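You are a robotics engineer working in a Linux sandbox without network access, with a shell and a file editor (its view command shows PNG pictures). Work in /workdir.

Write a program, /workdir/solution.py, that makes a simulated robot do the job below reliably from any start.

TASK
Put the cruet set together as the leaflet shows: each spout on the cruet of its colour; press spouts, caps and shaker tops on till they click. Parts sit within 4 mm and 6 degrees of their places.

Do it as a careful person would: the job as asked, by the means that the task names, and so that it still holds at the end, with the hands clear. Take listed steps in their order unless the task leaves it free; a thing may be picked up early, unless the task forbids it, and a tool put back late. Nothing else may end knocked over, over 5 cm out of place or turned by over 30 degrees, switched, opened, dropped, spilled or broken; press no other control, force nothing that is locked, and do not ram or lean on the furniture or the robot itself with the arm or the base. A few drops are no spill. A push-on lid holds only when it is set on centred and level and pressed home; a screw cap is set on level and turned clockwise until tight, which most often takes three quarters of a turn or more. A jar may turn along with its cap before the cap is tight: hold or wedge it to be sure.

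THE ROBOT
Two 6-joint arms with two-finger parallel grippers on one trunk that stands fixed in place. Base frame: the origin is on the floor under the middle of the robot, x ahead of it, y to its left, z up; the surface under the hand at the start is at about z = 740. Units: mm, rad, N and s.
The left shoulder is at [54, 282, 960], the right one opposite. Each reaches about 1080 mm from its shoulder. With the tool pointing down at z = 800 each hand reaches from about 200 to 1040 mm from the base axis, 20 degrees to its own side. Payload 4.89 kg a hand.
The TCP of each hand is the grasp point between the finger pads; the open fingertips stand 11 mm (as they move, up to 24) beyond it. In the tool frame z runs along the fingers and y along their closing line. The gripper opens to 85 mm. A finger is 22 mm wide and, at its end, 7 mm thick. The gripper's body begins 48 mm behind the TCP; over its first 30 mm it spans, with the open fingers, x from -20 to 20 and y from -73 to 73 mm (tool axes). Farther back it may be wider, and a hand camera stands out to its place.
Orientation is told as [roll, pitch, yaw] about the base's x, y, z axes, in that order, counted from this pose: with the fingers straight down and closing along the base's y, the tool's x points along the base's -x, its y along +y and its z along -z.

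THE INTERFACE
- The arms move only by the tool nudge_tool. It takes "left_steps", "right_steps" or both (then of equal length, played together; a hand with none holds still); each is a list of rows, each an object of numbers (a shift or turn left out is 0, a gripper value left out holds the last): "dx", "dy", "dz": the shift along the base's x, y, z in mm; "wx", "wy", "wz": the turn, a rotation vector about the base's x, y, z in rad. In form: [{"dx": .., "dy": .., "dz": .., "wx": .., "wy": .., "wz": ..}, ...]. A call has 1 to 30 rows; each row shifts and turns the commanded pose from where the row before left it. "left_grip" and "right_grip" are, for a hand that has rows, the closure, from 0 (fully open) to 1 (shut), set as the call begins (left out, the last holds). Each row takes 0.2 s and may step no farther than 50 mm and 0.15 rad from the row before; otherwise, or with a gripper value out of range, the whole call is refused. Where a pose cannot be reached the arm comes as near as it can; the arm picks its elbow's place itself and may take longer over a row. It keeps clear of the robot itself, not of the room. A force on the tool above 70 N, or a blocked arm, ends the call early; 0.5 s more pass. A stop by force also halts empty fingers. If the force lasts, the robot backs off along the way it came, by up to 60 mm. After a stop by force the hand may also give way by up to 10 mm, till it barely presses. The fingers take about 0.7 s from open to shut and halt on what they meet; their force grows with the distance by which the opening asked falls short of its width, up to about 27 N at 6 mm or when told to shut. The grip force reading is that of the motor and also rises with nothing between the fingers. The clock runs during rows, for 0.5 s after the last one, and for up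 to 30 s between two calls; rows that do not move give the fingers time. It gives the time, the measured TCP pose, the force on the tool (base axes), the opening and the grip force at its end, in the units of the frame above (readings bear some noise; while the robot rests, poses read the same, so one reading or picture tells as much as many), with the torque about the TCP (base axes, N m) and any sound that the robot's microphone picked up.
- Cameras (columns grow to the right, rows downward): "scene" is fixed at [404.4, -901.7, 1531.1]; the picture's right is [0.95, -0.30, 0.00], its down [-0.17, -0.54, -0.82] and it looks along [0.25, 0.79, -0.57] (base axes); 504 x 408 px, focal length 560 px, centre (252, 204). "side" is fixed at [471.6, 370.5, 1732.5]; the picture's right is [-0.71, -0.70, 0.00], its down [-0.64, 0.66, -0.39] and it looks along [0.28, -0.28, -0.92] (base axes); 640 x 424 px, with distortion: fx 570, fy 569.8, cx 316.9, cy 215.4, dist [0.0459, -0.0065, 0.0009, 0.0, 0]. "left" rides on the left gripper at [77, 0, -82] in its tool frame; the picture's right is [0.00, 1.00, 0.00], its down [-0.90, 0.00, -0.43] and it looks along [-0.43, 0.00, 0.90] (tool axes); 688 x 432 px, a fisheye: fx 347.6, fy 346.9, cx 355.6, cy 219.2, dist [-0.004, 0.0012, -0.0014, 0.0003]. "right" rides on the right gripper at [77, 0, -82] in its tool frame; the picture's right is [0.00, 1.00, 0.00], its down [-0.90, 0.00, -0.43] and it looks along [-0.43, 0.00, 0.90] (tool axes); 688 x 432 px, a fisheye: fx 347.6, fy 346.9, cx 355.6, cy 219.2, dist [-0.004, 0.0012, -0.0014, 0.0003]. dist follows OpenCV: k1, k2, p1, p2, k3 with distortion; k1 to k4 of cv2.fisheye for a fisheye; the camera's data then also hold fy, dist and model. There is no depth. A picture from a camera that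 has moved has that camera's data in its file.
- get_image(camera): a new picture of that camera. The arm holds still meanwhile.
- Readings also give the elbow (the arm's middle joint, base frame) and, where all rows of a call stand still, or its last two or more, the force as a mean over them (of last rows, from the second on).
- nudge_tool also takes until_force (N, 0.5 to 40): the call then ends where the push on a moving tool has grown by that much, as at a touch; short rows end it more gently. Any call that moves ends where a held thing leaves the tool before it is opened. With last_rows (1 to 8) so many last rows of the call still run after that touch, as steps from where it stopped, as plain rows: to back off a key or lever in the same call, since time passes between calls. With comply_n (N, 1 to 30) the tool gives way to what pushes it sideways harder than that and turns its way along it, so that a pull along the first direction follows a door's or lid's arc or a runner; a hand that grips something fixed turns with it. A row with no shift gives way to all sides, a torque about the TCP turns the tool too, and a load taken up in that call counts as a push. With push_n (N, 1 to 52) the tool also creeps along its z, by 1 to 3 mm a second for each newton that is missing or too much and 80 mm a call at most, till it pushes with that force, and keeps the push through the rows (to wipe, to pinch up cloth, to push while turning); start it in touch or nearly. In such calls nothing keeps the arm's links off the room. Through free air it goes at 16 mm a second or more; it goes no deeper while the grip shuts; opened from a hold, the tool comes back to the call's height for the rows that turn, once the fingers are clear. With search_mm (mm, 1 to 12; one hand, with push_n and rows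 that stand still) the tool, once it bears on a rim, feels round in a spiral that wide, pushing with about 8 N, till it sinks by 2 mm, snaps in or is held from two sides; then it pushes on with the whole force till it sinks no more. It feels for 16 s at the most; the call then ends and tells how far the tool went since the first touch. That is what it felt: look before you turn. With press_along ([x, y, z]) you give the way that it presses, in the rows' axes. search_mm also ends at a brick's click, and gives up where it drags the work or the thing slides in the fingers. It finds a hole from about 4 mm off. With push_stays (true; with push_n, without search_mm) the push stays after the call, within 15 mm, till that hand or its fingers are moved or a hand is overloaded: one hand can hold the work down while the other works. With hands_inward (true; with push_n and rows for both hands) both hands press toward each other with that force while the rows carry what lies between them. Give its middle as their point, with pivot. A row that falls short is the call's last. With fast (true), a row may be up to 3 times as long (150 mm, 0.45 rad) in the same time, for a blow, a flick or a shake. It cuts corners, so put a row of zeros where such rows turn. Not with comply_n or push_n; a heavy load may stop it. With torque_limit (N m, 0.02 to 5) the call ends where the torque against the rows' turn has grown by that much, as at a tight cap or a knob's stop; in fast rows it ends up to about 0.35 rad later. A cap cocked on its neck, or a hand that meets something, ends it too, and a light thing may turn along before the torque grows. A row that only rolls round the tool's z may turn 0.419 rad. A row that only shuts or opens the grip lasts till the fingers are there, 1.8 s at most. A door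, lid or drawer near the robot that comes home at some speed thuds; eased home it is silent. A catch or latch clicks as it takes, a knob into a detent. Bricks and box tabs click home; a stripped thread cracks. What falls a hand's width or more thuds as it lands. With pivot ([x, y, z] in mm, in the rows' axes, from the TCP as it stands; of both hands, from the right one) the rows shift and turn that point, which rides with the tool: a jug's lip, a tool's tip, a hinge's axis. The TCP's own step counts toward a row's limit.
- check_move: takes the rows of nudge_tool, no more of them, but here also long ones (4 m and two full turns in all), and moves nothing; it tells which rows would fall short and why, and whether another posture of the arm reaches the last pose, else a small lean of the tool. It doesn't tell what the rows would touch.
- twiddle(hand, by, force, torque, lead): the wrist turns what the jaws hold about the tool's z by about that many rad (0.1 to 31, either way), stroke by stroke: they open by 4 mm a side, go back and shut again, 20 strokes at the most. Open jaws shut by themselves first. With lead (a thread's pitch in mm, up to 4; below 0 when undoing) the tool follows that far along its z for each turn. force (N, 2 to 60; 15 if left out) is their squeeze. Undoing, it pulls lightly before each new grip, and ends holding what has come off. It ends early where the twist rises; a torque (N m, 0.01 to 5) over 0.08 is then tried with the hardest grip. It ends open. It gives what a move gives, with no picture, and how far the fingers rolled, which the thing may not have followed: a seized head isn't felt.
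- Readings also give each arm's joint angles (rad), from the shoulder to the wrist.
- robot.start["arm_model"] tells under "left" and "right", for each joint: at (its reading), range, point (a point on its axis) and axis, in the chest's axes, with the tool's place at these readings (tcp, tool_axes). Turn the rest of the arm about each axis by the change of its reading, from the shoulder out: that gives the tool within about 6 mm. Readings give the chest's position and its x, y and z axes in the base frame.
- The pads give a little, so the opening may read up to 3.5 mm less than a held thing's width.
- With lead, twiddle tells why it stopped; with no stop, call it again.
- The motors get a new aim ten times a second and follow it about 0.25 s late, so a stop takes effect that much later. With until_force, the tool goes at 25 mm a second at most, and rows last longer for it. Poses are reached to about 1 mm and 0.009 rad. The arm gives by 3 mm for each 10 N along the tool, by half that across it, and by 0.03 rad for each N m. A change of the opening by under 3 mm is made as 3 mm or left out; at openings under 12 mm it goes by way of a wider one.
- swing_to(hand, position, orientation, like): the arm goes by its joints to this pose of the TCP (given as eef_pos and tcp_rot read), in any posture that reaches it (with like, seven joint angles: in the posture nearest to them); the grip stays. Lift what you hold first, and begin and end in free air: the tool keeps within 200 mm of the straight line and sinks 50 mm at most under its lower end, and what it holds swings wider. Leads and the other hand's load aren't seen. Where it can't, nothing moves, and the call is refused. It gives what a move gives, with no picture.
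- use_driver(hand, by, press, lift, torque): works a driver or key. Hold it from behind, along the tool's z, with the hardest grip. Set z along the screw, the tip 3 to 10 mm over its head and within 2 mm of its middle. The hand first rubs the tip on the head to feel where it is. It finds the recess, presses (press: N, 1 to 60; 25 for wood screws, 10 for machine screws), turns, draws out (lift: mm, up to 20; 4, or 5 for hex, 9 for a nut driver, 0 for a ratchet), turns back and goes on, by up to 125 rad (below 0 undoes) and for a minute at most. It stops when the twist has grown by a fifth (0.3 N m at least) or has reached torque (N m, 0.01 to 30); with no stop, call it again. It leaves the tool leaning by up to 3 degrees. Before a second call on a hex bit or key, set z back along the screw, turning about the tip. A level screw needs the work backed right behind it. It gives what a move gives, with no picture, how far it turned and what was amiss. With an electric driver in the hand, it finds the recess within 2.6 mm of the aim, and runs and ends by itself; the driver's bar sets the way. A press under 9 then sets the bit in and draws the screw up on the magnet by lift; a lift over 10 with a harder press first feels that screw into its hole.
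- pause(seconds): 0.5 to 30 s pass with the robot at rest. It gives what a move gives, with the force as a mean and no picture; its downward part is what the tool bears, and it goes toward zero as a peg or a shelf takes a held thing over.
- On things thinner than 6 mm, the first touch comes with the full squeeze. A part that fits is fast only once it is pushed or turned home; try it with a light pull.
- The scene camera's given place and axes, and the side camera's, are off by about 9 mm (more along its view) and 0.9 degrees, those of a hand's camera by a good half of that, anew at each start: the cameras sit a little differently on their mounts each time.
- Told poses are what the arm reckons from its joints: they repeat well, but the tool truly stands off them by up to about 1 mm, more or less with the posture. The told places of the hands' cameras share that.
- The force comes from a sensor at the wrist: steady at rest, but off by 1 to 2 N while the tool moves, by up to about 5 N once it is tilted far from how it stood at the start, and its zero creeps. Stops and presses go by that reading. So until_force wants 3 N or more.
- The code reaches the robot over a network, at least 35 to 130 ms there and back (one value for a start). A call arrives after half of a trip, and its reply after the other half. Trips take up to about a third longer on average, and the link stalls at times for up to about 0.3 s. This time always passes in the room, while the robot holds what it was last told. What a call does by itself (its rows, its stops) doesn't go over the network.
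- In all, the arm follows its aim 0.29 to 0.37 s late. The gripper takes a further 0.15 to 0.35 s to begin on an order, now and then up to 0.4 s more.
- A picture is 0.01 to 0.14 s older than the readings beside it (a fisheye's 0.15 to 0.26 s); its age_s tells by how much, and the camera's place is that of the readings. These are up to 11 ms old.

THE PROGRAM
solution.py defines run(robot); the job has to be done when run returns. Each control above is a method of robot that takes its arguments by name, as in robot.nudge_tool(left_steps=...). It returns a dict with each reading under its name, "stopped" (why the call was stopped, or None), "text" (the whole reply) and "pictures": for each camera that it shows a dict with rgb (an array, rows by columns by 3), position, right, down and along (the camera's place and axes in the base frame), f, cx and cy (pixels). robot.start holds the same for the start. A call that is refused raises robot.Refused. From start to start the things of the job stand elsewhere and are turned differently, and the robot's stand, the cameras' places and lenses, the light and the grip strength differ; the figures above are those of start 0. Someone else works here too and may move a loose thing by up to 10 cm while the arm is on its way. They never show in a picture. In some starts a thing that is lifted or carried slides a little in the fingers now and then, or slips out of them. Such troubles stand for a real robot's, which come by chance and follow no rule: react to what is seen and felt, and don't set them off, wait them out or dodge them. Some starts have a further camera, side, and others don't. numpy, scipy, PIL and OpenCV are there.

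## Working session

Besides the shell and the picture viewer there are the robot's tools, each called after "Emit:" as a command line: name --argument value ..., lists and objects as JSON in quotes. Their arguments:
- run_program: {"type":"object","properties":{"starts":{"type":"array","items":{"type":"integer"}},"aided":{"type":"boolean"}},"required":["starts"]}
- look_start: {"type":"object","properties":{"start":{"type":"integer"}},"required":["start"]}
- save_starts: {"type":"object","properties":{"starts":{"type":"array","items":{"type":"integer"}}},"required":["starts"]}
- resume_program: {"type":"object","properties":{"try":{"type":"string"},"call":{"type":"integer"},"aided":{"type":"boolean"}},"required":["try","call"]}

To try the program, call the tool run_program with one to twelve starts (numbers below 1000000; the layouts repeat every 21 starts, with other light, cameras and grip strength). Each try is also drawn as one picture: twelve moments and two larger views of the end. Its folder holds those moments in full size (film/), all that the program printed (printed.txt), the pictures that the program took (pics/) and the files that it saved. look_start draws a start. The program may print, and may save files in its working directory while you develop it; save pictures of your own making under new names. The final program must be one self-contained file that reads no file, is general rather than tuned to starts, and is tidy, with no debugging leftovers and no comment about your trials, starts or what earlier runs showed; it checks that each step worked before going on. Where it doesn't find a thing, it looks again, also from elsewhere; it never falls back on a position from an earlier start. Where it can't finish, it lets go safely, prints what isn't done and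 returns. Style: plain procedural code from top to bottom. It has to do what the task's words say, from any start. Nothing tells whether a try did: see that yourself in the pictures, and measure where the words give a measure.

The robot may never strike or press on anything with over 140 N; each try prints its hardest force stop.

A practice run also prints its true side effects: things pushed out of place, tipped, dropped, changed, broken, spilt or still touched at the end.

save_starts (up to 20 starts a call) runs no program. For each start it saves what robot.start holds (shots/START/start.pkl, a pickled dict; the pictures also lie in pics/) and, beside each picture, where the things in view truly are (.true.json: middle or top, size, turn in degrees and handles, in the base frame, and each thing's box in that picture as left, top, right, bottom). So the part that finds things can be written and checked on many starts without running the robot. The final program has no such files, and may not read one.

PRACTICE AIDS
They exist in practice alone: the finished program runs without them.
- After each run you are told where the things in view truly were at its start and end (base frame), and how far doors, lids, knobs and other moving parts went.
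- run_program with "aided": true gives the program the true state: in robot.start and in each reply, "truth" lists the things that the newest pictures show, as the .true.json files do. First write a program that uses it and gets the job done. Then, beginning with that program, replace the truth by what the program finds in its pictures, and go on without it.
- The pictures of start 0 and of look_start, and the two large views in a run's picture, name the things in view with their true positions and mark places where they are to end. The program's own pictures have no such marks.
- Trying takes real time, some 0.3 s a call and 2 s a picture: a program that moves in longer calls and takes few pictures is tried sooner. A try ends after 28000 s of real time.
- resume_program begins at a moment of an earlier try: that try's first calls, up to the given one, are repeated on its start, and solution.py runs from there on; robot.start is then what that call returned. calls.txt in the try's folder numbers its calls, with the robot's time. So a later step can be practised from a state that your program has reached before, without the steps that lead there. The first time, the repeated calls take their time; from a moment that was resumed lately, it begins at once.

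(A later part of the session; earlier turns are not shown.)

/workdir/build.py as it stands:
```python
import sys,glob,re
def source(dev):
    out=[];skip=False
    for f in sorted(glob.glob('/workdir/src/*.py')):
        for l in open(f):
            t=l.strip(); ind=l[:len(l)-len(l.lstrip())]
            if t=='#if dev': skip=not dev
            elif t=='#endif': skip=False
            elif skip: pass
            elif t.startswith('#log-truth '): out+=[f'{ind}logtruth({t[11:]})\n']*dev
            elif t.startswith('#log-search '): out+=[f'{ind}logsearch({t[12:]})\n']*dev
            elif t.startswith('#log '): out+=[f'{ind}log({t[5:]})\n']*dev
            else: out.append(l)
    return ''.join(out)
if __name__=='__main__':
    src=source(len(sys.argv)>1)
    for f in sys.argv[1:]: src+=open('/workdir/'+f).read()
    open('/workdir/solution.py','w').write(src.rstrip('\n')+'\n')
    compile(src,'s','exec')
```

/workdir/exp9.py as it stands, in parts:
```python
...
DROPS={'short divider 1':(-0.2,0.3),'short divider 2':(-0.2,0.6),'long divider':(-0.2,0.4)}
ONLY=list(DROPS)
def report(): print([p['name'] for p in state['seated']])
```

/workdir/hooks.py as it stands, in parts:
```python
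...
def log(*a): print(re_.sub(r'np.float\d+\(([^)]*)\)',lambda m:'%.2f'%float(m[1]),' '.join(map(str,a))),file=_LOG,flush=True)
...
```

Emit:
run_program --starts '[93,94,95,96,97,98,99,100,101,102,103,105]'

```text
start 93: the program ran to its end; ended at 608 s after 377 calls; force stops 0; side effects: none; picture: runs/034_start93/film.png
truly, at the start (base frame, mm): marble cruet stand middle [824.0, -20.0, 763.0], turned -64.0 degrees; short divider middle [1023.0, 247.0, 761.0], turned -138.0 degrees; short divider middle [1060.0, 206.0, 761.0], turned -138.0 degrees; long divider middle [1097.0, 165.0, 761.0], turned -138.0 degrees; brown soy cruet middle [692.0, -171.0, 788.0], turned -131.0 degrees; blue vinegar cruet middle [639.0, -232.0, 788.0], turned -131.0 degrees; yellow patis cruet middle [587.0, -292.0, 788.0], turned -131.0 degrees; red ketchup cruet middle [631.0, -119.0, 788.0], turned -131.0 degrees; square salt shaker middle [579.0, -179.0, 788.0], turned -131.0 degrees; square pepper shaker middle [526.0, -240.0, 788.0], turned -131.0 degrees; brown cruet spout middle [480.0, -133.0, 760.0], turned -131.0 degrees; white spout cap middle [1006.0, 377.0, 752.0], turned -138.0 degrees; blue cruet spout middle [556.0, -45.0, 760.0], turned -131.0 degrees; white spout cap middle [969.0, 344.0, 752.0], turned -138.0 degrees; yellow cruet spout middle [426.0, -180.0, 760.0], turned -36.0 degrees; white spout cap middle [932.0, 310.0, 752.0], turned -138.0 degrees
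truly, at the end (base frame, mm): marble cruet stand middle [824.0, -20.0, 763.0], turned -64.0 degrees; short divider middle [836.0, -45.0, 769.0], turned -154.0 degrees; short divider middle [812.0, 5.0, 769.0], turned -154.0 degrees; long divider middle [824.0, -21.0, 769.0], turned 115.0 degrees; brown soy cruet middle [823.0, -82.0, 796.0], turned -155.0 degrees; blue vinegar cruet middle [775.0, 18.0, 796.0], turned -154.0 degrees; yellow patis cruet middle [874.0, -59.0, 796.0], turned -155.0 degrees; red ketchup cruet middle [825.0, 42.0, 796.0], turned -64.0 degrees; square salt shaker middle [849.0, -8.0, 796.0], turned -60.0 degrees; square pepper shaker middle [799.0, -33.0, 796.0], turned -155.0 degrees; brown cruet spout middle [823.0, -82.0, 844.0], turned -135.0 degrees; white spout cap middle [825.0, 42.0, 858.0], turned -158.0 degrees; blue cruet spout middle [775.0, 18.0, 844.0], turned -151.0 degrees; white spout cap middle [874.0, -59.0, 858.0], turned -159.0 degrees; yellow cruet spout middle [874.0, -59.0, 844.0], turned -11.0 degrees; white spout cap middle [775.0, 18.0, 858.0], turned -158.0 degrees
The cruet set is put together.

start 94: the program ran to its end; ended at 609 s after 373 calls; force stops 0; side effects: none; picture: runs/034_start94/film.png
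truly, at the start (base frame, mm): marble cruet stand middle [733.0, 73.0, 763.0], turned -152.0 degrees; short divider middle [991.0, 239.0, 761.0], turned -136.0 degrees; short divider middle [1029.0, 199.0, 761.0], turned -136.0 degrees; long divider middle [1068.0, 160.0, 761.0], turned -136.0 degrees; brown soy cruet middle [663.0, -151.0, 788.0], turned -136.0 degrees; blue vinegar cruet middle [606.0, -207.0, 788.0], turned -136.0 degrees; yellow patis cruet middle [549.0, -263.0, 788.0], turned -136.0 degrees; red ketchup cruet middle [607.0, -94.0, 788.0], turned -136.0 degrees; square salt shaker middle [572.0, -152.0, 788.0], turned 144.0 degrees; square pepper shaker middle [493.0, -206.0, 788.0], turned -136.0 degrees; brown cruet spout middle [456.0, -95.0, 760.0], turned -136.0 degrees; white spout cap middle [970.0, 369.0, 752.0], turned -136.0 degrees; blue cruet spout middle [539.0, -14.0, 760.0], turned -136.0 degrees; white spout cap middle [934.0, 334.0, 752.0], turned -136.0 degrees; yellow cruet spout middle [395.0, -130.0, 760.0], turned -134.0 degrees; white spout cap middle [898.0, 299.0, 752.0], turned -136.0 degrees
truly, at the end (base frame, mm): marble cruet stand middle [733.0, 73.0, 763.0], turned -152.0 degrees; short divider middle [708.0, 60.0, 769.0], turned 118.0 degrees; short divider middle [758.0, 87.0, 769.0], turned 118.0 degrees; long divider middle [733.0, 74.0, 769.0], turned -152.0 degrees; brown soy cruet middle [671.0, 72.0, 796.0], turned -154.0 degrees; blue vinegar cruet middle [769.0, 124.0, 796.0], turned -61.0 degrees; yellow patis cruet middle [697.0, 22.0, 796.0], turned -152.0 degrees; red ketchup cruet middle [795.0, 75.0, 796.0], turned -152.0 degrees; square salt shaker middle [746.0, 49.0, 796.0], turned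 118.0 degrees; square pepper shaker middle [720.0, 97.0, 796.0], turned -152.0 degrees; brown cruet spout middle [671.0, 72.0, 844.0], turned -109.0 degrees; white spout cap middle [795.0, 75.0, 858.0], turned -152.0 degrees; blue cruet spout middle [769.0, 124.0, 844.0], turned -122.0 degrees; white spout cap middle [697.0, 22.0, 858.0], turned -168.0 degrees; yellow cruet spout middle [697.0, 22.0, 844.0], turned -106.0 degrees; white spout cap middle [769.0, 124.0, 858.0], turned -153.0 degrees
The cruet set is put together.

start 95: the program ran to its end; ended at 699 s after 429 calls; force stops 0; side effects: none; picture: runs/034_start95/film.png
truly, at the start (base frame, mm): marble cruet stand middle [778.0, 175.0, 763.0], turned -30.0 degrees; short divider middle [1034.0, 376.0, 761.0], turned -133.0 degrees; short divider middle [1074.0, 339.0, 761.0], turned -133.0 degrees; long divider middle [1115.0, 301.0, 761.0], turned -133.0 degrees; brown soy cruet middle [731.0, -47.0, 788.0], turned -128.0 degrees; blue vinegar cruet middle [663.0, -101.0, 788.0], turned 42.0 degrees; yellow patis cruet middle [633.0, -174.0, 788.0], turned -128.0 degrees; red ketchup cruet middle [668.0, 2.0, 788.0], turned -128.0 degrees; square salt shaker middle [594.0, -47.0, 788.0], turned 14.0 degrees; square pepper shaker middle [570.0, -124.0, 788.0], turned -128.0 degrees; brown cruet spout middle [518.0, -20.0, 760.0], turned -128.0 degrees; white spout cap middle [1005.0, 504.0, 752.0], turned -133.0 degrees; blue cruet spout middle [590.0, 72.0, 760.0], turned -128.0 degrees; white spout cap middle [971.0, 467.0, 752.0], turned -133.0 degrees; yellow cruet spout middle [497.0, -101.0, 760.0], turned -2.0 degrees; white spout cap middle [937.0, 431.0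, 752.0], turned -133.0 degrees
truly, at the end (base frame, mm): marble cruet stand middle [778.0, 175.0, 763.0], turned -30.0 degrees; short divider middle [802.0, 161.0, 769.0], turned -120.0 degrees; short divider middle [754.0, 189.0, 769.0], turned -120.0 degrees; long divider middle [778.0, 175.0, 769.0], turned -30.0 degrees; brown soy cruet middle [813.0, 123.0, 796.0], turned -119.0 degrees; blue vinegar cruet middle [716.0, 178.0, 796.0], turned 60.0 degrees; yellow patis cruet middle [841.0, 172.0, 796.0], turned -120.0 degrees; red ketchup cruet middle [743.0, 227.0, 796.0], turned -120.0 degrees; square salt shaker middle [792.0, 199.0, 796.0], turned 62.0 degrees; square pepper shaker middle [765.0, 151.0, 796.0], turned -120.0 degrees; brown cruet spout middle [813.0, 123.0, 844.0], turned -98.0 degrees; white spout cap middle [743.0, 227.0, 858.0], turned -127.0 degrees; blue cruet spout middle [716.0, 178.0, 844.0], turned -114.0 degrees; white spout cap middle [841.0, 172.0, 858.0], turned -149.0 degrees; yellow cruet spout middle [841.0, 172.0, 844.0], turned 43.0 degrees; white spout cap middle [716.0, 178.0, 858.0], turned -126.0 degrees
The cruet set is put together.

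start 96: the program ran to its end; ended at 601 s after 373 calls; force stops 0; side effects: none; picture: runs/034_start96/film.png
truly, at the start (base frame, mm): marble cruet stand middle [764.0, 96.0, 763.0], turned -139.0 degrees; short divider middle [997.0, 276.0, 761.0], turned -137.0 degrees; short divider middle [1034.0, 236.0, 761.0], turned -137.0 degrees; long divider middle [1071.0, 195.0, 761.0], turned -137.0 degrees; brown soy cruet middle [718.0, -127.0, 788.0], turned -136.0 degrees; blue vinegar cruet middle [660.0, -162.0, 788.0], turned 138.0 degrees; yellow patis cruet middle [603.0, -238.0, 788.0], turned -136.0 degrees; red ketchup cruet middle [663.0, -69.0, 788.0], turned -136.0 degrees; square salt shaker middle [605.0, -125.0, 788.0], turned -136.0 degrees; square pepper shaker middle [489.0, -135.0, 788.0], turned 138.0 degrees; brown cruet spout middle [512.0, -69.0, 760.0], turned -136.0 degrees; white spout cap middle [979.0, 406.0, 752.0], turned -137.0 degrees; blue cruet spout middle [596.0, 11.0, 760.0], turned -136.0 degrees; white spout cap middle [942.0, 373.0, 752.0], turned -137.0 degrees; yellow cruet spout middle [442.0, -86.0, 760.0], turned -80.0 degrees; white spout cap middle [905.0, 339.0, 752.0], turned -137.0 degrees
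truly, at the end (base frame, mm): marble cruet stand middle [764.0, 96.0, 763.0], turned -139.0 degrees; short divider middle [743.0, 77.0, 769.0], turned 131.0 degrees; short divider middle [785.0, 114.0, 769.0], turned 131.0 degrees; long divider middle [764.0, 96.0, 769.0], turned -139.0 degrees; brown soy cruet middle [704.0, 80.0, 796.0], turned -139.0 degrees; blue vinegar cruet middle [789.0, 154.0, 796.0], turned 131.0 degrees; yellow patis cruet middle [741.0, 39.0, 796.0], turned -139.0 degrees; red ketchup cruet middle [825.0, 111.0, 796.0], turned -140.0 degrees; square salt shaker middle [783.0, 74.0, 796.0], turned -140.0 degrees; square pepper shaker middle [746.0, 117.0, 796.0], turned 131.0 degrees; brown cruet spout middle [704.0, 80.0, 844.0], turned -111.0 degrees; white spout cap middle [825.0, 111.0, 858.0], turned -157.0 degrees; blue cruet spout middle [789.0, 154.0, 844.0], turned -125.0 degrees; white spout cap middle [741.0, 39.0, 858.0], turned -157.0 degrees; yellow cruet spout middle [741.0, 39.0, 844.0], turned -40.0 degrees; white spout cap middle [789.0, 154.0, 858.0], turned -157.0 degrees
The cruet set is put together.

start 97: the program ran to its end; ended at 573 s after 347 calls; force stops 0; side effects: none; picture: runs/034_start97/film.png
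truly, at the start (base frame, mm): marble cruet stand middle [548.0, 509.0, 763.0], turned 175.0 degrees; short divider middle [511.0, 822.0, 761.0], turned -97.0 degrees; short divider middle [566.0, 815.0, 761.0], turned -97.0 degrees; long divider middle [620.0, 808.0, 761.0], turned -97.0 degrees; brown soy cruet middle [573.0, 312.0, 788.0], turned -92.0 degrees; blue vinegar cruet middle [571.0, 232.0, 788.0], turned -92.0 degrees; yellow patis cruet middle [568.0, 152.0, 788.0], turned -92.0 degrees; red ketchup cruet middle [493.0, 314.0, 788.0], turned -92.0 degrees; square salt shaker middle [491.0, 234.0, 788.0], turned -92.0 degrees; square pepper shaker middle [498.0, 151.0, 788.0], turned -161.0 degrees; brown cruet spout middle [385.0, 209.0, 760.0], turned -92.0 degrees; white spout cap middle [414.0, 910.0, 752.0], turned -97.0 degrees; blue cruet spout middle [389.0, 325.0, 760.0], turned -92.0 degrees; white spout cap middle [407.0, 860.0, 752.0], turned -97.0 degrees; yellow cruet spout middle [365.0, 145.0, 760.0], turned 33.0 degrees; white spout cap middle [401.0, 811.0, 752.0], turned -97.0 degrees
truly, at the end (base frame, mm): marble cruet stand middle [548.0, 509.0, 763.0], turned 175.0 degrees; short divider middle [575.0, 507.0, 769.0], turned -95.0 degrees; short divider middle [519.0, 512.0, 769.0], turned -95.0 degrees; long divider middle [548.0, 510.0, 769.0], turned 175.0 degrees; brown soy cruet middle [602.0, 477.0, 796.0], turned -95.0 degrees; blue vinegar cruet middle [490.0, 488.0, 796.0], turned -94.0 degrees; yellow patis cruet middle [606.0, 533.0, 796.0], turned -5.0 degrees; red ketchup cruet middle [494.0, 543.0, 796.0], turned -95.0 degrees; square salt shaker middle [550.0, 538.0, 796.0], turned -5.0 degrees; square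 pepper shaker middle [546.0, 483.0, 796.0], turned -95.0 degrees; brown cruet spout middle [602.0, 477.0, 844.0], turned -52.0 degrees; white spout cap middle [494.0, 543.0, 858.0], turned -132.0 degrees; blue cruet spout middle [490.0, 488.0, 844.0], turned -82.0 degrees; white spout cap middle [606.0, 533.0, 858.0], turned -132.0 degrees; yellow cruet spout middle [606.0, 533.0, 844.0], turned 73.0 degrees; white spout cap middle [490.0, 488.0, 858.0], turned -133.0 degrees
The cruet set is put together.

start 98: the program ran to its end; ended at 599 s after 352 calls; force stops 0; side effects: none; picture: runs/034_start98/film.png
truly, at the start (base frame, mm): marble cruet stand middle [486.0, 563.0, 763.0], turned -24.0 degrees; short divider middle [450.0, 878.0, 761.0], turned -95.0 degrees; short divider middle [504.0, 874.0, 761.0], turned -95.0 degrees; long divider middle [559.0, 869.0, 761.0], turned -95.0 degrees; brown soy cruet middle [528.0, 369.0, 788.0], turned -90.0 degrees; blue vinegar cruet middle [527.0, 289.0, 788.0], turned -90.0 degrees; yellow patis cruet middle [536.0, 221.0, 788.0], turned 110.0 degrees; red ketchup cruet middle [448.0, 369.0, 788.0], turned -90.0 degrees; square salt shaker middle [447.0, 289.0, 788.0], turned -90.0 degrees; square pepper shaker middle [447.0, 209.0, 788.0], turned -90.0 degrees; brown cruet spout middle [309.0, 189.0, 760.0], turned -109.0 degrees; white spout cap middle [348.0, 963.0, 752.0], turned -95.0 degrees; blue cruet spout middle [343.0, 377.0, 760.0], turned -90.0 degrees; white spout cap middle [344.0, 913.0, 752.0], turned -95.0 degrees; yellow cruet spout middle [378.0, 205.0, 760.0], turned 128.0 degrees; white spout cap middle [340.0, 863.0, 752.0], turned -95.0 degrees
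truly, at the end (base frame, mm): marble cruet stand middle [486.0, 563.0, 763.0], turned -24.0 degrees; short divider middle [512.0, 551.0, 769.0], turned -114.0 degrees; short divider middle [461.0, 574.0, 769.0], turned -115.0 degrees; long divider middle [486.0, 563.0, 769.0], turned 156.0 degrees; brown soy cruet middle [526.0, 515.0, 796.0], turned -114.0 degrees; blue vinegar cruet middle [425.0, 561.0, 796.0], turned -25.0 degrees; yellow patis cruet middle [549.0, 566.0, 796.0], turned 156.0 degrees; red ketchup cruet middle [447.0, 611.0, 796.0], turned -20.0 degrees; square salt shaker middle [499.0, 588.0, 796.0], turned -24.0 degrees; square pepper shaker middle [475.0, 538.0, 796.0], turned -22.0 degrees; brown cruet spout middle [526.0, 515.0, 844.0], turned -104.0 degrees; white spout cap middle [447.0, 611.0, 858.0], turned -132.0 degrees; blue cruet spout middle [425.0, 561.0, 844.0], turned -70.0 degrees; white spout cap middle [549.0, 566.0, 858.0], turned -133.0 degrees; yellow cruet spout middle [549.0, 566.0, 844.0], turned -167.0 degrees; white spout cap middle [425.0, 561.0, 858.0], turned -120.0 degrees
The cruet set is put together.

start 99: the program ran to its end; ended at 636 s after 392 calls; force stops 0; side effects: none; picture: runs/034_start99/film.png
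truly, at the start (base frame, mm): marble cruet stand middle [787.0, -67.0, 763.0], turned 146.0 degrees; short divider middle [959.0, 182.0, 761.0], turned -157.0 degrees; short divider middle [981.0, 131.0, 761.0], turned -157.0 degrees; long divider middle [1003.0, 81.0, 761.0], turned -157.0 degrees; brown soy cruet middle [689.0, -219.0, 788.0], turned -134.0 degrees; blue vinegar cruet middle [633.0, -277.0, 788.0], turned -134.0 degrees; yellow patis cruet middle [594.0, -342.0, 788.0], turned -134.0 degrees; red ketchup cruet middle [631.0, -164.0, 788.0], turned -134.0 degrees; square salt shaker middle [576.0, -221.0, 788.0], turned -134.0 degrees; square pepper shaker middle [518.0, -261.0, 788.0], turned 132.0 degrees; brown cruet spout middle [480.0, -169.0, 760.0], turned -134.0 degrees; white spout cap middle [985.0, 311.0, 752.0], turned -157.0 degrees; blue cruet spout middle [561.0, -86.0, 760.0], turned -134.0 degrees; white spout cap middle [939.0, 291.0, 752.0], turned -157.0 degrees; yellow cruet spout middle [440.0, -211.0, 760.0], turned -134.0 degrees; white spout cap middle [893.0, 271.0, 752.0], turned -157.0 degrees
truly, at the end (base frame, mm): marble cruet stand middle [787.0, -67.0, 763.0], turned 146.0 degrees; short divider middle [810.0, -83.0, 769.0], turned -125.0 degrees; short divider middle [763.0, -51.0, 769.0], turned -124.0 degrees; long divider middle [786.0, -67.0, 769.0], turned 145.0 degrees; brown soy cruet middle [817.0, -122.0, 796.0], turned -125.0 degrees; blue vinegar cruet middle [725.0, -59.0, 796.0], turned -124.0 degrees; yellow patis cruet middle [849.0, -76.0, 796.0], turned -124.0 degrees; red ketchup cruet middle [757.0, -13.0, 796.0], turned -125.0 degrees; square salt shaker middle [804.0, -44.0, 796.0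], turned -124.0 degrees; square pepper shaker middle [772.0, -90.0, 796.0], turned 145.0 degrees; brown cruet spout middle [817.0, -122.0, 844.0], turned -156.0 degrees; white spout cap middle [757.0, -13.0, 858.0], turned -177.0 degrees; blue cruet spout middle [725.0, -59.0, 844.0], turned -123.0 degrees; white spout cap middle [849.0, -76.0, 858.0], turned -175.0 degrees; yellow cruet spout middle [849.0, -76.0, 844.0], turned -108.0 degrees; white spout cap middle [725.0, -59.0, 858.0], turned 169.0 degrees
The cruet set is put together.

start 100: the program ran to its end; ended at 593 s after 373 calls; force stops 0; side effects: none; picture: runs/034_start100/film.png
truly, at the start (base frame, mm): marble cruet stand middle [756.0, 72.0, 763.0], turned 132.0 degrees; short divider middle [966.0, 332.0, 761.0], turned -124.0 degrees; short divider middle [1012.0, 301.0, 761.0], turned -124.0 degrees; long divider middle [1058.0, 271.0, 761.0], turned -124.0 degrees; brown soy cruet middle [686.0, -85.0, 788.0], turned -135.0 degrees; blue vinegar cruet middle [629.0, -142.0, 788.0], turned -135.0 degrees; yellow patis cruet middle [573.0, -198.0, 788.0], turned -135.0 degrees; red ketchup cruet middle [629.0, -28.0, 788.0], turned -135.0 degrees; square salt shaker middle [573.0, -85.0, 788.0], turned -135.0 degrees; square pepper shaker middle [515.0, -132.0, 788.0], turned 40.0 degrees; brown cruet spout middle [460.0, -28.0, 760.0], turned 151.0 degrees; white spout cap middle [918.0, 454.0, 752.0], turned -124.0 degrees; blue cruet spout middle [560.0, 51.0, 760.0], turned -135.0 degrees; white spout cap middle [890.0, 413.0, 752.0], turned -124.0 degrees; yellow cruet spout middle [448.0, -108.0, 760.0], turned -75.0 degrees; white spout cap middle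 [862.0, 371.0, 752.0], turned -124.0 degrees
truly, at the end (base frame, mm): marble cruet stand middle [756.0, 72.0, 763.0], turned 132.0 degrees; short divider middle [774.0, 51.0, 769.0], turned -139.0 degrees; short divider middle [737.0, 93.0, 769.0], turned -139.0 degrees; long divider middle [756.0, 72.0, 769.0], turned 132.0 degrees; brown soy cruet middle [772.0, 11.0, 796.0], turned -140.0 degrees; blue vinegar cruet middle [697.0, 94.0, 796.0], turned -138.0 degrees; yellow patis cruet middle [813.0, 48.0, 796.0], turned -138.0 degrees; red ketchup cruet middle [739.0, 132.0, 796.0], turned -138.0 degrees; square salt shaker middle [776.0, 90.0, 796.0], turned -138.0 degrees; square pepper shaker middle [735.0, 53.0, 796.0], turned 42.0 degrees; brown cruet spout middle [772.0, 11.0, 844.0], turned 177.0 degrees; white spout cap middle [739.0, 132.0, 858.0], turned -143.0 degrees; blue cruet spout middle [697.0, 94.0, 844.0], turned -124.0 degrees; white spout cap middle [813.0, 48.0, 858.0], turned -142.0 degrees; yellow cruet spout middle [813.0, 48.0, 844.0], turned -48.0 degrees; white spout cap middle [697.0, 94.0, 858.0], turned -144.0 degrees
The cruet set is put together.

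start 101: the program ran to its end; ended at 565 s after 374 calls; force stops 0; side effects: none; picture: runs/034_start101/film.png
truly, at the start (base frame, mm): marble cruet stand middle [832.0, 31.0, 763.0], turned -58.0 degrees; short divider middle [1009.0, 228.0, 761.0], turned -135.0 degrees; short divider middle [1048.0, 190.0, 761.0], turned -135.0 degrees; long divider middle [1087.0, 151.0, 761.0], turned -135.0 degrees; brown soy cruet middle [739.0, -127.0, 788.0], turned -128.0 degrees; blue vinegar cruet middle [689.0, -190.0, 788.0], turned -128.0 degrees; yellow patis cruet middle [640.0, -253.0, 788.0], turned -128.0 degrees; red ketchup cruet middle [676.0, -78.0, 788.0], turned -128.0 degrees; square salt shaker middle [626.0, -141.0, 788.0], turned -128.0 degrees; square pepper shaker middle [577.0, -204.0, 788.0], turned -128.0 degrees; brown cruet spout middle [512.0, -84.0, 760.0], turned 107.0 degrees; white spout cap middle [985.0, 358.0, 752.0], turned -135.0 degrees; blue cruet spout middle [597.0, -8.0, 760.0], turned -128.0 degrees; white spout cap middle [950.0, 322.0, 752.0], turned -135.0 degrees; yellow cruet spout middle [515.0, -171.0, 760.0], turned -35.0 degrees; white spout cap middle [914.0, 287.0, 752.0], turned -135.0 degrees
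truly, at the end (base frame, mm): marble cruet stand middle [832.0, 31.0, 763.0], turned -58.0 degrees; short divider middle [847.0, 7.0, 769.0], turned -148.0 degrees; short divider middle [817.0, 55.0, 769.0], turned -148.0 degrees; long divider middle [832.0, 31.0, 769.0], turned 122.0 degrees; brown soy cruet middle [838.0, -30.0, 796.0], turned -146.0 degrees; blue vinegar cruet middle [779.0, 63.0, 796.0], turned -147.0 degrees; yellow patis cruet middle [886.0, -1.0, 796.0], turned -57.0 degrees; red ketchup cruet middle [826.0, 94.0, 796.0], turned -58.0 degrees; square salt shaker middle [856.0, 46.0, 796.0], turned -148.0 degrees; square pepper shaker middle [809.0, 16.0, 796.0], turned -147.0 degrees; brown cruet spout middle [838.0, -30.0, 844.0], turned 110.0 degrees; white spout cap middle [826.0, 94.0, 858.0], turned -148.0 degrees; blue cruet spout middle [779.0, 63.0, 844.0], turned -140.0 degrees; white spout cap middle [886.0, -1.0, 858.0], turned -161.0 degrees; yellow cruet spout middle [886.0, -1.0, 844.0], turned 0.0 degrees; white spout cap middle [779.0, 63.0, 858.0], turned -147.0 degrees
The cruet set is put together.

start 102: the program ran to its end; ended at 618 s after 380 calls; force stops 0; side effects: none; picture: runs/034_start102/film.png
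truly, at the start (base frame, mm): marble cruet stand middle [761.0, 98.0, 763.0], turned -59.0 degrees; short divider middle [972.0, 266.0, 761.0], turned -136.0 degrees; short divider middle [1010.0, 227.0, 761.0], turned -136.0 degrees; long divider middle [1049.0, 187.0, 761.0], turned -136.0 degrees; brown soy cruet middle [727.0, -129.0, 788.0], turned -136.0 degrees; blue vinegar cruet middle [670.0, -185.0, 788.0], turned -136.0 degrees; yellow patis cruet middle [613.0, -240.0, 788.0], turned -136.0 degrees; red ketchup cruet middle [671.0, -71.0, 788.0], turned -136.0 degrees; square salt shaker middle [614.0, -127.0, 788.0], turned -136.0 degrees; square pepper shaker middle [557.0, -183.0, 788.0], turned -136.0 degrees; brown cruet spout middle [520.0, -72.0, 760.0], turned -136.0 degrees; white spout cap middle [950.0, 396.0, 752.0], turned -136.0 degrees; blue cruet spout middle [603.0, 9.0, 760.0], turned -136.0 degrees; white spout cap middle [914.0, 361.0, 752.0], turned -136.0 degrees; yellow cruet spout middle [485.0, -141.0, 760.0], turned 168.0 degrees; white spout cap middle [879.0, 326.0, 752.0], turned -136.0 degrees
truly, at the end (base frame, mm): marble cruet stand middle [761.0, 98.0, 763.0], turned -59.0 degrees; short divider middle [776.0, 73.0, 769.0], turned -149.0 degrees; short divider middle [747.0, 122.0, 769.0], turned -149.0 degrees; long divider middle [761.0, 97.0, 769.0], turned -59.0 degrees; brown soy cruet middle [766.0, 35.0, 796.0], turned -149.0 degrees; blue vinegar cruet middle [708.0, 130.0, 796.0], turned -148.0 degrees; yellow patis cruet middle [814.0, 64.0, 796.0], turned -59.0 degrees; red ketchup cruet middle [757.0, 160.0, 796.0], turned -149.0 degrees; square salt shaker middle [785.0, 112.0, 796.0], turned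 -149.0 degrees; square pepper shaker middle [738.0, 83.0, 796.0], turned -149.0 degrees; brown cruet spout middle [766.0, 35.0, 844.0], turned -105.0 degrees; white spout cap middle [757.0, 160.0, 858.0], turned -151.0 degrees; blue cruet spout middle [708.0, 130.0, 844.0], turned -104.0 degrees; white spout cap middle [814.0, 64.0, 858.0], turned -151.0 degrees; yellow cruet spout middle [814.0, 64.0, 844.0], turned -178.0 degrees; white spout cap middle [708.0, 130.0, 858.0], turned -151.0 degrees
The cruet set is put together.

start 103: the program ran to its end; ended at 597 s after 392 calls; force stops 0; side effects: none; picture: runs/034_start103/film.png
truly, at the start (base frame, mm): marble cruet stand middle [785.0, 122.0, 763.0], turned 114.0 degrees; short divider middle [1009.0, 289.0, 761.0], turned -146.0 degrees; short divider middle [1040.0, 244.0, 761.0], turned -146.0 degrees; long divider middle [1071.0, 199.0, 761.0], turned -146.0 degrees; brown soy cruet middle [706.0, -106.0, 788.0], turned -135.0 degrees; blue vinegar cruet middle [649.0, -162.0, 788.0], turned -135.0 degrees; yellow patis cruet middle [593.0, -219.0, 788.0], turned -135.0 degrees; red ketchup cruet middle [649.0, -49.0, 788.0], turned -135.0 degrees; square salt shaker middle [593.0, -106.0, 788.0], turned -135.0 degrees; square pepper shaker middle [518.0, -148.0, 788.0], turned -89.0 degrees; brown cruet spout middle [498.0, -52.0, 760.0], turned -135.0 degrees; white spout cap middle [1010.0, 421.0, 752.0], turned -146.0 degrees; blue cruet spout middle [580.0, 30.0, 760.0], turned -135.0 degrees; white spout cap middle [969.0, 392.0, 752.0], turned -146.0 degrees; yellow cruet spout middle [457.0, -93.0, 760.0], turned -135.0 degrees; white spout cap middle [927.0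, 364.0, 752.0], turned -146.0 degrees
truly, at the end (base frame, mm): marble cruet stand middle [785.0, 122.0, 763.0], turned 114.0 degrees; short divider middle [796.0, 97.0, 769.0], turned -156.0 degrees; short divider middle [774.0, 148.0, 769.0], turned -157.0 degrees; long divider middle [785.0, 123.0, 769.0], turned -66.0 degrees; brown soy cruet middle [782.0, 59.0, 796.0], turned -157.0 degrees; blue vinegar cruet middle [737.0, 161.0, 796.0], turned -156.0 degrees; yellow patis cruet middle [833.0, 82.0, 796.0], turned -66.0 degrees; red ketchup cruet middle [788.0, 184.0, 796.0], turned -157.0 degrees; square salt shaker middle [811.0, 133.0, 796.0], turned -156.0 degrees; square pepper shaker middle [760.0, 112.0, 796.0], turned -70.0 degrees; brown cruet spout middle [782.0, 59.0, 844.0], turned -112.0 degrees; white spout cap middle [788.0, 184.0, 858.0], turned -153.0 degrees; blue cruet spout middle [737.0, 161.0, 844.0], turned -112.0 degrees; white spout cap middle [833.0, 82.0, 858.0], turned -167.0 degrees; yellow cruet spout middle [833.0, 82.0, 844.0], turned -111.0 degrees; white spout cap middle [737.0, 161.0, 858.0], turned -153.0 degrees
The cruet set is put together.

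start 105: the program ran to its end; ended at 571 s after 378 calls; force stops 0; side effects: none; picture: runs/034_start105/film.png
truly, at the start (base frame, mm): marble cruet stand middle [794.0, 96.0, 763.0], turned 143.0 degrees; short divider middle [974.0, 265.0, 761.0], turned -129.0 degrees; short divider middle [1017.0, 231.0, 761.0], turned -129.0 degrees; long divider middle [1060.0, 196.0, 761.0], turned -129.0 degrees; brown soy cruet middle [726.0, -127.0, 788.0], turned -136.0 degrees; blue vinegar cruet middle [669.0, -183.0, 788.0], turned -136.0 degrees; yellow patis cruet middle [605.0, -245.0, 788.0], turned 180.0 degrees; red ketchup cruet middle [670.0, -70.0, 788.0], turned -136.0 degrees; square salt shaker middle [613.0, -126.0, 788.0], turned -136.0 degrees; square pepper shaker middle [556.0, -181.0, 788.0], turned -136.0 degrees; brown cruet spout middle [474.0, -72.0, 760.0], turned -27.0 degrees; white spout cap middle [936.0, 391.0, 752.0], turned -129.0 degrees; blue cruet spout middle [602.0, 10.0, 760.0], turned -136.0 degrees; white spout cap middle [905.0, 352.0, 752.0], turned -129.0 degrees; yellow cruet spout middle [491.0, -139.0, 760.0], turned 55.0 degrees; white spout cap middle [874.0, 313.0, 752.0], turned -129.0 degrees
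truly, at the end (base frame, mm): marble cruet stand middle [794.0, 96.0, 763.0], turned 143.0 degrees; short divider middle [816.0, 79.0, 769.0], turned -128.0 degrees; short divider middle [772.0, 113.0, 769.0], turned -127.0 degrees; long divider middle [795.0, 96.0, 769.0], turned -38.0 degrees; brown soy cruet middle [822.0, 39.0, 796.0], turned -128.0 degrees; blue vinegar cruet middle [733.0, 108.0, 796.0], turned -128.0 degrees; yellow patis cruet middle [856.0, 84.0, 796.0], turned -127.0 degrees; red ketchup cruet middle [767.0, 153.0, 796.0], turned -128.0 degrees; square salt shaker middle [812.0, 118.0, 796.0], turned -128.0 degrees; square pepper shaker middle [778.0, 74.0, 796.0], turned -127.0 degrees; brown cruet spout middle [822.0, 39.0, 844.0], turned -4.0 degrees; white spout cap middle [856.0, 84.0, 858.0], turned -151.0 degrees; blue cruet spout middle [733.0, 108.0, 844.0], turned -128.0 degrees; white spout cap middle [767.0, 153.0, 858.0], turned -157.0 degrees; yellow cruet spout middle [856.0, 84.0, 844.0], turned 48.0 degrees; white spout cap middle [733.0, 108.0, 858.0], turned -151.0 degrees
The cruet set is put together.
```

```bash
cd /workdir; ls runs/034_start93 | grep -v "^v[0-9]"; python3 summ.py 034 | cut -c1-330; grep -v "^  #" runs/034_start93/log.txt | sed -n '/===== white bottle/,/===== black shaker/p;/===== white shaker/,/===== brown bottle/p' | cut -c1-200;  grep -v "^  #" runs/034_start103/log.txt | sed -n '/===== black bottle/,/===== white bottle/p;/===== black shaker/,/===== white shaker/p' | cut -c1-200; grep -v "^  #" runs/034_start98/log.txt | sed -n '/===== red bottle/,/===== brown spout/p;/===== red spout$/,/===== brown spout cap/p' | cut -c1-200
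```

```text
calls.txt
film
film.png
log.txt
pics
printed.txt
solution.py
100 | 20 |  | The cruet set is put together.
101 | 20 |  | The cruet set is put together.
102 | 20 | long divider: touch 33.4,0.2 | The cruet set is put together.
103 | 20 | brown bottle: picks 0.39,0.39 LOST resurvey | The cruet set is put together.
105 | 20 | yellow spout cap: picks -0.01,0.34 resurvey | The cruet set is put together.
93 | 20 |  | The cruet set is put together.
94 | 20 |  | The cruet set is put together.
95 | 20 | short divider 1: touch 32.4,-0.0; long divider: picks 0.50,0.36 touch 33.5,-0.4 LOST resurvey | The cruet set is put together.
96 | 20 |  | The cruet set is put together.
97 | 20 |  | The cruet set is put together.
98 | 20 |  | The cruet set is put together.
99 | 20 | short divider 2: touch 37.2,0.3 | The cruet set is put together.
===== white bottle
PLAN {'yaw': 5.50, 'pitch': 0.15, 'along': 0, 'turn': 0.00, 'cost': 1.25}
PICK bottle [ 578.34 -179.9   743.88] yaw 48.7 score 0.41 n 265 [0.25 0.33 0.  ]
HELD 0.41 n 201 [ 0.51 -0.05 -0.59] [ 0.1  0.1 -0.7]
stand stand [823.11 -20.72 739.88] yaw 115.7 score 0.49 n 397 [-0.15 -0.06  0.  ]
TOUCH white bottle 1.5 [ 0.34 -0.14  1.45]
RESULT bottle [848.65  -8.42 751.88] yaw 118.8 score 0.37 n 223 [0.3  0.18 0.  ]
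===== black shaker top
===== white shaker top
PLAN {'yaw': 2.36, 'pitch': 0.3, 'along': 0, 'turn': 3.40, 'cost': 1.82}
PICK top [1014.63  313.63  743.88] yaw 0.6 score 0.41 n 137 [ 0.33 -2.    0.  ]
HELD 0.34 n 104 [-0.04  0.09 -0.39] [-0. -0. -0.]
SUPPORT bottle [848.6   -8.2  751.88] yaw 118.3 score 0.41 n 191 [-0.05  0.21  0.  ]
TOUCH white shaker top 1.7 [-0.   -0.03  1.66]
PRESS 0.0 4.7 False
PRESS 3.4 4.6 False
PRESS 8.7 4.4 False
RESULT top [849.03  -8.21 827.88] yaw -46.7 score 0.40 n 138 [ 0.44 -0.01  0.  ]
PRESS 0.0 10.5 False
PRESS 10.9 9.0 False
PRESS 15.2 8.8 False
PRESS 18.2 7.5 True
PRESSED True -0.3
===== brown bottle
===== black bottle
PLAN {'yaw': 4.71, 'pitch': 0, 'along': 0, 'turn': 0.00, 'cost': 0.12}
PICK bottle [ 516.62 -148.29  743.52] yaw 90.6 score 0.37 n 236 [-0.11 -0.1   0.  ]
HELD 0.36 n 185 [-0.14 -0.13  0.2 ] [ 0.  -0.1 -3.9]
stand stand [784.5  121.42 739.52] yaw 113.5 score 0.50 n 536 [0.35 0.07 0.  ]
TOUCH black bottle 0.2 [ 0.23 -0.12  0.2 ]
RESULT bottle [758.71 110.39 751.52] yaw 110.4 score 0.37 n 206 [-0.12  0.15  0.  ]
===== white bottle
===== black shaker top
PLAN {'yaw': 0.00, 'pitch': 0, 'along': 0, 'turn': 4.19, 'cost': 0.08}
PICK top [944.64 311.05 743.52] yaw 0.1 score 0.34 n 142 [ 0.69 -0.58  0.  ]
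HELD 0.34 n 90 [-0.  -0.2 -0.3] [-0.  0. -0.]
SUPPORT bottle [758.69 110.55 751.52] yaw 109.7 score 0.35 n 226 [0.34 0.43 0.  ]
TOUCH black shaker top 1.7 [0.03 0.24 1.7 ]
PRESS 0.0 4.7 False
PRESS 4.9 4.6 False
PRESS 9.8 4.5 False
RESULT top [759.47 110.1  827.52] yaw -10.3 score 0.42 n 142 [ 0.78 -0.44  0.  ]
PRESS 0.0 11.3 False
PRESS 12.0 9.3 False
PRESS 16.4 9.1 False
PRESS 21.4 8.6 True
PRESSED True 0.6
===== white shaker top
===== red bottle
PLAN {'yaw': 5.50, 'pitch': 0, 'along': 0, 'turn': 4.71, 'cost': 0.48}
PICK bottle [447.76 369.27 744.24] yaw -0.5 score 0.46 n 247 [-0.39  0.12  0.  ]
HELD 0.39 n 202 [ 0.03  0.09 -0.2 ] [ 0.  -0.  -0.1]
stand stand [486.68 562.66 740.24] yaw 155.3 score 0.40 n 321 [-0.31 -0.27  0.  ]
TOUCH red bottle 1.6 [-0.02 -0.21  1.6 ]
PRESS 0.0 4.6 False
PRESS 8.4 4.5 False
RESULT bottle [447.35 611.34 752.24] yaw 67.5 score 0.39 n 198 [-0.16 -0.16  0.  ]
PRESS 0.0 11.2 False
PRESS 9.7 8.4 False
PRESS 15.7 8.4 False
PRESSED False 0.4
===== brown spout
===== red spout
PLAN {'yaw': 6.02, 'pitch': 0, 'along': 0, 'turn': 5.76, 'cost': 0.11}
PICK spout [345.57 272.77 744.24] yaw 0.0 score 0.42 n 158 [ 0.26 -0.18  0.  ]
HELD 0.31 n 122 [-0.5   0.11  0.46] [ 0.  0. -0.]
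SUPPORT bottle [447.47 611.37 752.24] yaw 68.2 score 0.46 n 225 [0.12 0.04 0.  ]
TOUCH red spout 0.9 [ 0.37 -0.08  0.94]
PRESS 0.0 3.9 False
PRESS 6.5 3.8 False
PRESS 13.8 3.7 False
RESULT spout [447.9  611.33 828.24] yaw 38.2 score 0.29 n 158 [ 0.43 -0.04  0.  ]
PRESS 0.0 11.0 False
PRESS 14.2 8.8 False
PRESS 17.8 7.8 True
PRESSED True -0.0
===== brown spout cap
```

```bash
cd /workdir; cat > t27.py <<'E'
import glob,re,numpy as np
R=[];S=[]
for f in sorted(glob.glob('/workdir/runs/*/log.txt')):
    n=int(f.split('/')[3][:3])
    if n<17: continue
    sy=None;plan=None;held=None;touch=None
    for l in open(f):
        m=re.match(r'stand (?:again )?stand .* yaw (\S+) score (\S+)',l)
        if m and float(m[2])>0.25: sy=float(m[1])
        if l.startswith('PLAN'): plan=l.strip()
        if l.startswith('HELD'): held=l.strip()
        if l.startswith('TOUCH'): touch=l.strip()
        m=re.match(r'(RESULT|SUPPORT) bottle .* yaw (\S+) score (\S+)',l)
        if m and sy is not None and float(m[3])>0.2:
            d=(float(m[2])-sy+45)%90-45
            (R if m[1]=='RESULT' else S).append((d,f.split('/')[3],plan,held,touch))
for X in (R,S):
    a=np.abs([x[0] for x in X]); print(len(a),np.histogram(a,[0,.5,1,1.5,2,3,4,5,6,45])[0])
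for x in sorted(R,key=lambda x:-abs(x[0]))[:16]: print(round(x[0],1),*x[1:])
print([(round(x[0],1),x[1]) for x in sorted(S,key=lambda x:-abs(x[0]))[:12]])
E
python3 t27.py
```

```text
296 [126  97  47  19   5   2   0   0   0]
335 [149 101  38  25  13   9   0   0   0]
-3.1 034_start103 PLAN {'yaw': 4.71, 'pitch': 0, 'along': 0, 'turn': 0.00, 'cost': 0.12} HELD 0.36 n 185 [-0.14 -0.13  0.2 ] [ 0.  -0.1 -3.9] TOUCH black bottle 0.2 [ 0.23 -0.12  0.2 ]
3.1 034_start93 PLAN {'yaw': 5.50, 'pitch': 0.15, 'along': 0, 'turn': 0.00, 'cost': 1.25} HELD 0.41 n 201 [ 0.51 -0.05 -0.59] [ 0.1  0.1 -0.7] TOUCH white bottle 1.5 [ 0.34 -0.14  1.45]
-2.9 026_start73 PLAN {'yaw': 5.50, 'pitch': 0, 'along': 0, 'turn': 0.00, 'cost': 0.34} HELD 0.42 n 204 [ 0.45 -0.04 -0.54] [-0.   0.1  0.2] TOUCH black bottle 2.4 [ 0.05 -0.44  2.44]
-2.9 026_start80 PLAN {'yaw': 5.50, 'pitch': 0, 'along': 0, 'turn': 4.71, 'cost': 0.32} HELD 0.41 n 204 [ 0.34  0.1  -0.59] [-0.   0.  -0.4] TOUCH black bottle 2.5 [0.47 0.24 2.49]
-2.2 023_start44 PLAN {'yaw': 4.19, 'pitch': -0.15, 'along': 0, 'turn': 4.71, 'cost': 0.98} HELD 0.40 n 204 [ 0.16 -0.03 -0.52] [0.2 0.  1.1] TOUCH blue bottle 0.6 [ 0.5  -0.39  0.59]
2.2 034_start98 PLAN {'yaw': 5.50, 'pitch': 0, 'along': 0, 'turn': 4.71, 'cost': 0.48} HELD 0.39 n 202 [ 0.03  0.09 -0.2 ] [ 0.  -0.  -0.1] TOUCH red bottle 1.6 [-0.02 -0.21  1.6 ]
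-2.1 025_start72 PLAN {'yaw': 5.24, 'pitch': 0, 'along': 0, 'turn': 4.71, 'cost': 0.36} HELD 0.39 n 196 [ 0.51 -0.09 -0.58] [-0.   0.1 -0.3] TOUCH black bottle 0.5 [ 0.23 -0.35  0.48]
-1.9 019_start55 PLAN {'yaw': 6.02, 'pitch': 0, 'along': 0, 'turn': 3.14, 'cost': 0.37} HELD 0.39 n 184 [ 0.18 -0.09 -0.48] [-0.  -0.  -1.7] TOUCH blue bottle 1.0 [ 0.01 -0.29  0.98]
1.9 024_start65 PLAN {'yaw': 4.71, 'pitch': -0.15, 'along': 0, 'turn': 4.71, 'cost': 1.11} HELD 0.40 n 189 [ 0.11 -0.   -0.48] [ 0.2 -0.   1.5] TOUCH yellow bottle 0.5 [ 0.63 -0.28  0.46]
-1.9 026_start78 PLAN {'yaw': 4.71, 'pitch': -0.15, 'along': 0, 'turn': 4.71, 'cost': 1.04} HELD 0.33 n 189 [-0.4  -0.02 -0.1 ] [ 0.  -0.2  0. ] TOUCH yellow bottle 2.0 [-0.2  -0.43  2.04]
-1.8 018_start50 PLAN {'yaw': 5.50, 'pitch': 0, 'along': 0, 'turn': 4.71, 'cost': 0.38} HELD 0.38 n 208 [ 0.33  0.21 -0.42] [0.  0.1 0.5] TOUCH red bottle 0.5 [0.01 0.47 0.52]
-1.8 034_start101 PLAN {'yaw': 3.93, 'pitch': 0, 'along': 0, 'turn': 0.00, 'cost': 0.45} HELD 0.36 n 201 [ 0.23 -0.05 -0.5 ] [ 0.   0.1 -0.7] TOUCH red bottle 0.9 [0.4  0.04 0.9 ]
-1.8 034_start99 PLAN {'yaw': 5.50, 'pitch': 0, 'along': 0, 'turn': 4.71, 'cost': 0.28} HELD 0.41 n 200 [ 0.31  0.09 -0.48] [-0.  0.  0.] TOUCH red bottle 0.5 [ 0.52 -0.1   0.48]
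-1.7 025_start76 PLAN {'yaw': 5.50, 'pitch': 0, 'along': 0, 'turn': 4.71, 'cost': 0.18} HELD 0.40 n 208 [ 0.2  -0.22 -0.38] [ 0.   0.1 -1.3] TOUCH brown bottle 0.6 [-0.4   0.5   0.58]
-1.7 018_start50 PLAN {'yaw': 5.24, 'pitch': 0, 'along': 0, 'turn': 4.71, 'cost': 0.31} HELD 0.36 n 198 [ 0.19  0.12 -0.47] [-0.   0.  -1.4] TOUCH black bottle 0.5 [ 0.3  -0.18  0.47]
-1.7 026_start79 PLAN {'yaw': 5.50, 'pitch': 0, 'along': 0, 'turn': 4.71, 'cost': 0.19} HELD 0.33 n 205 [ 0.1  -0.03 -0.45] [ 0.   0.  -0.3] TOUCH white bottle 0.4 [-0.11 -0.42  0.35]
[(-3.8, '034_start103'), (3.4, '019_start55'), (-3.4, '026_start80'), (3.3, '019_start55'), (3.3, '019_start55'), (3.2, '019_start55'), (3.2, '019_start55'), (3.1, '019_start55'), (-3.0, '026_start73'), (2.9, '034_start98'), (-2.8, '026_start78'), (-2.6, '025_start72')]
```

```bash
cd /workdir; python3 - <<'E'
s=open('exp9.py').read()
i=s.index("DROPS={"); j=s.index("def report")
s=s[:i]+"""DROPS={'black bottle':(-0.2,0.9),'brown bottle':(-0.2,0.9),'black shaker top':(0,0.9),'brown spout':(0,0.9),'brown spout cap':(0,0.9)}
ONLY=list(DROPS)+['short divider 1','short divider 2','long divider']
"""+s[j:]
open('exp10.py','w').write(s)
E
python3 build.py hooks.py exp10.py; nproc
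```

```text
2
```

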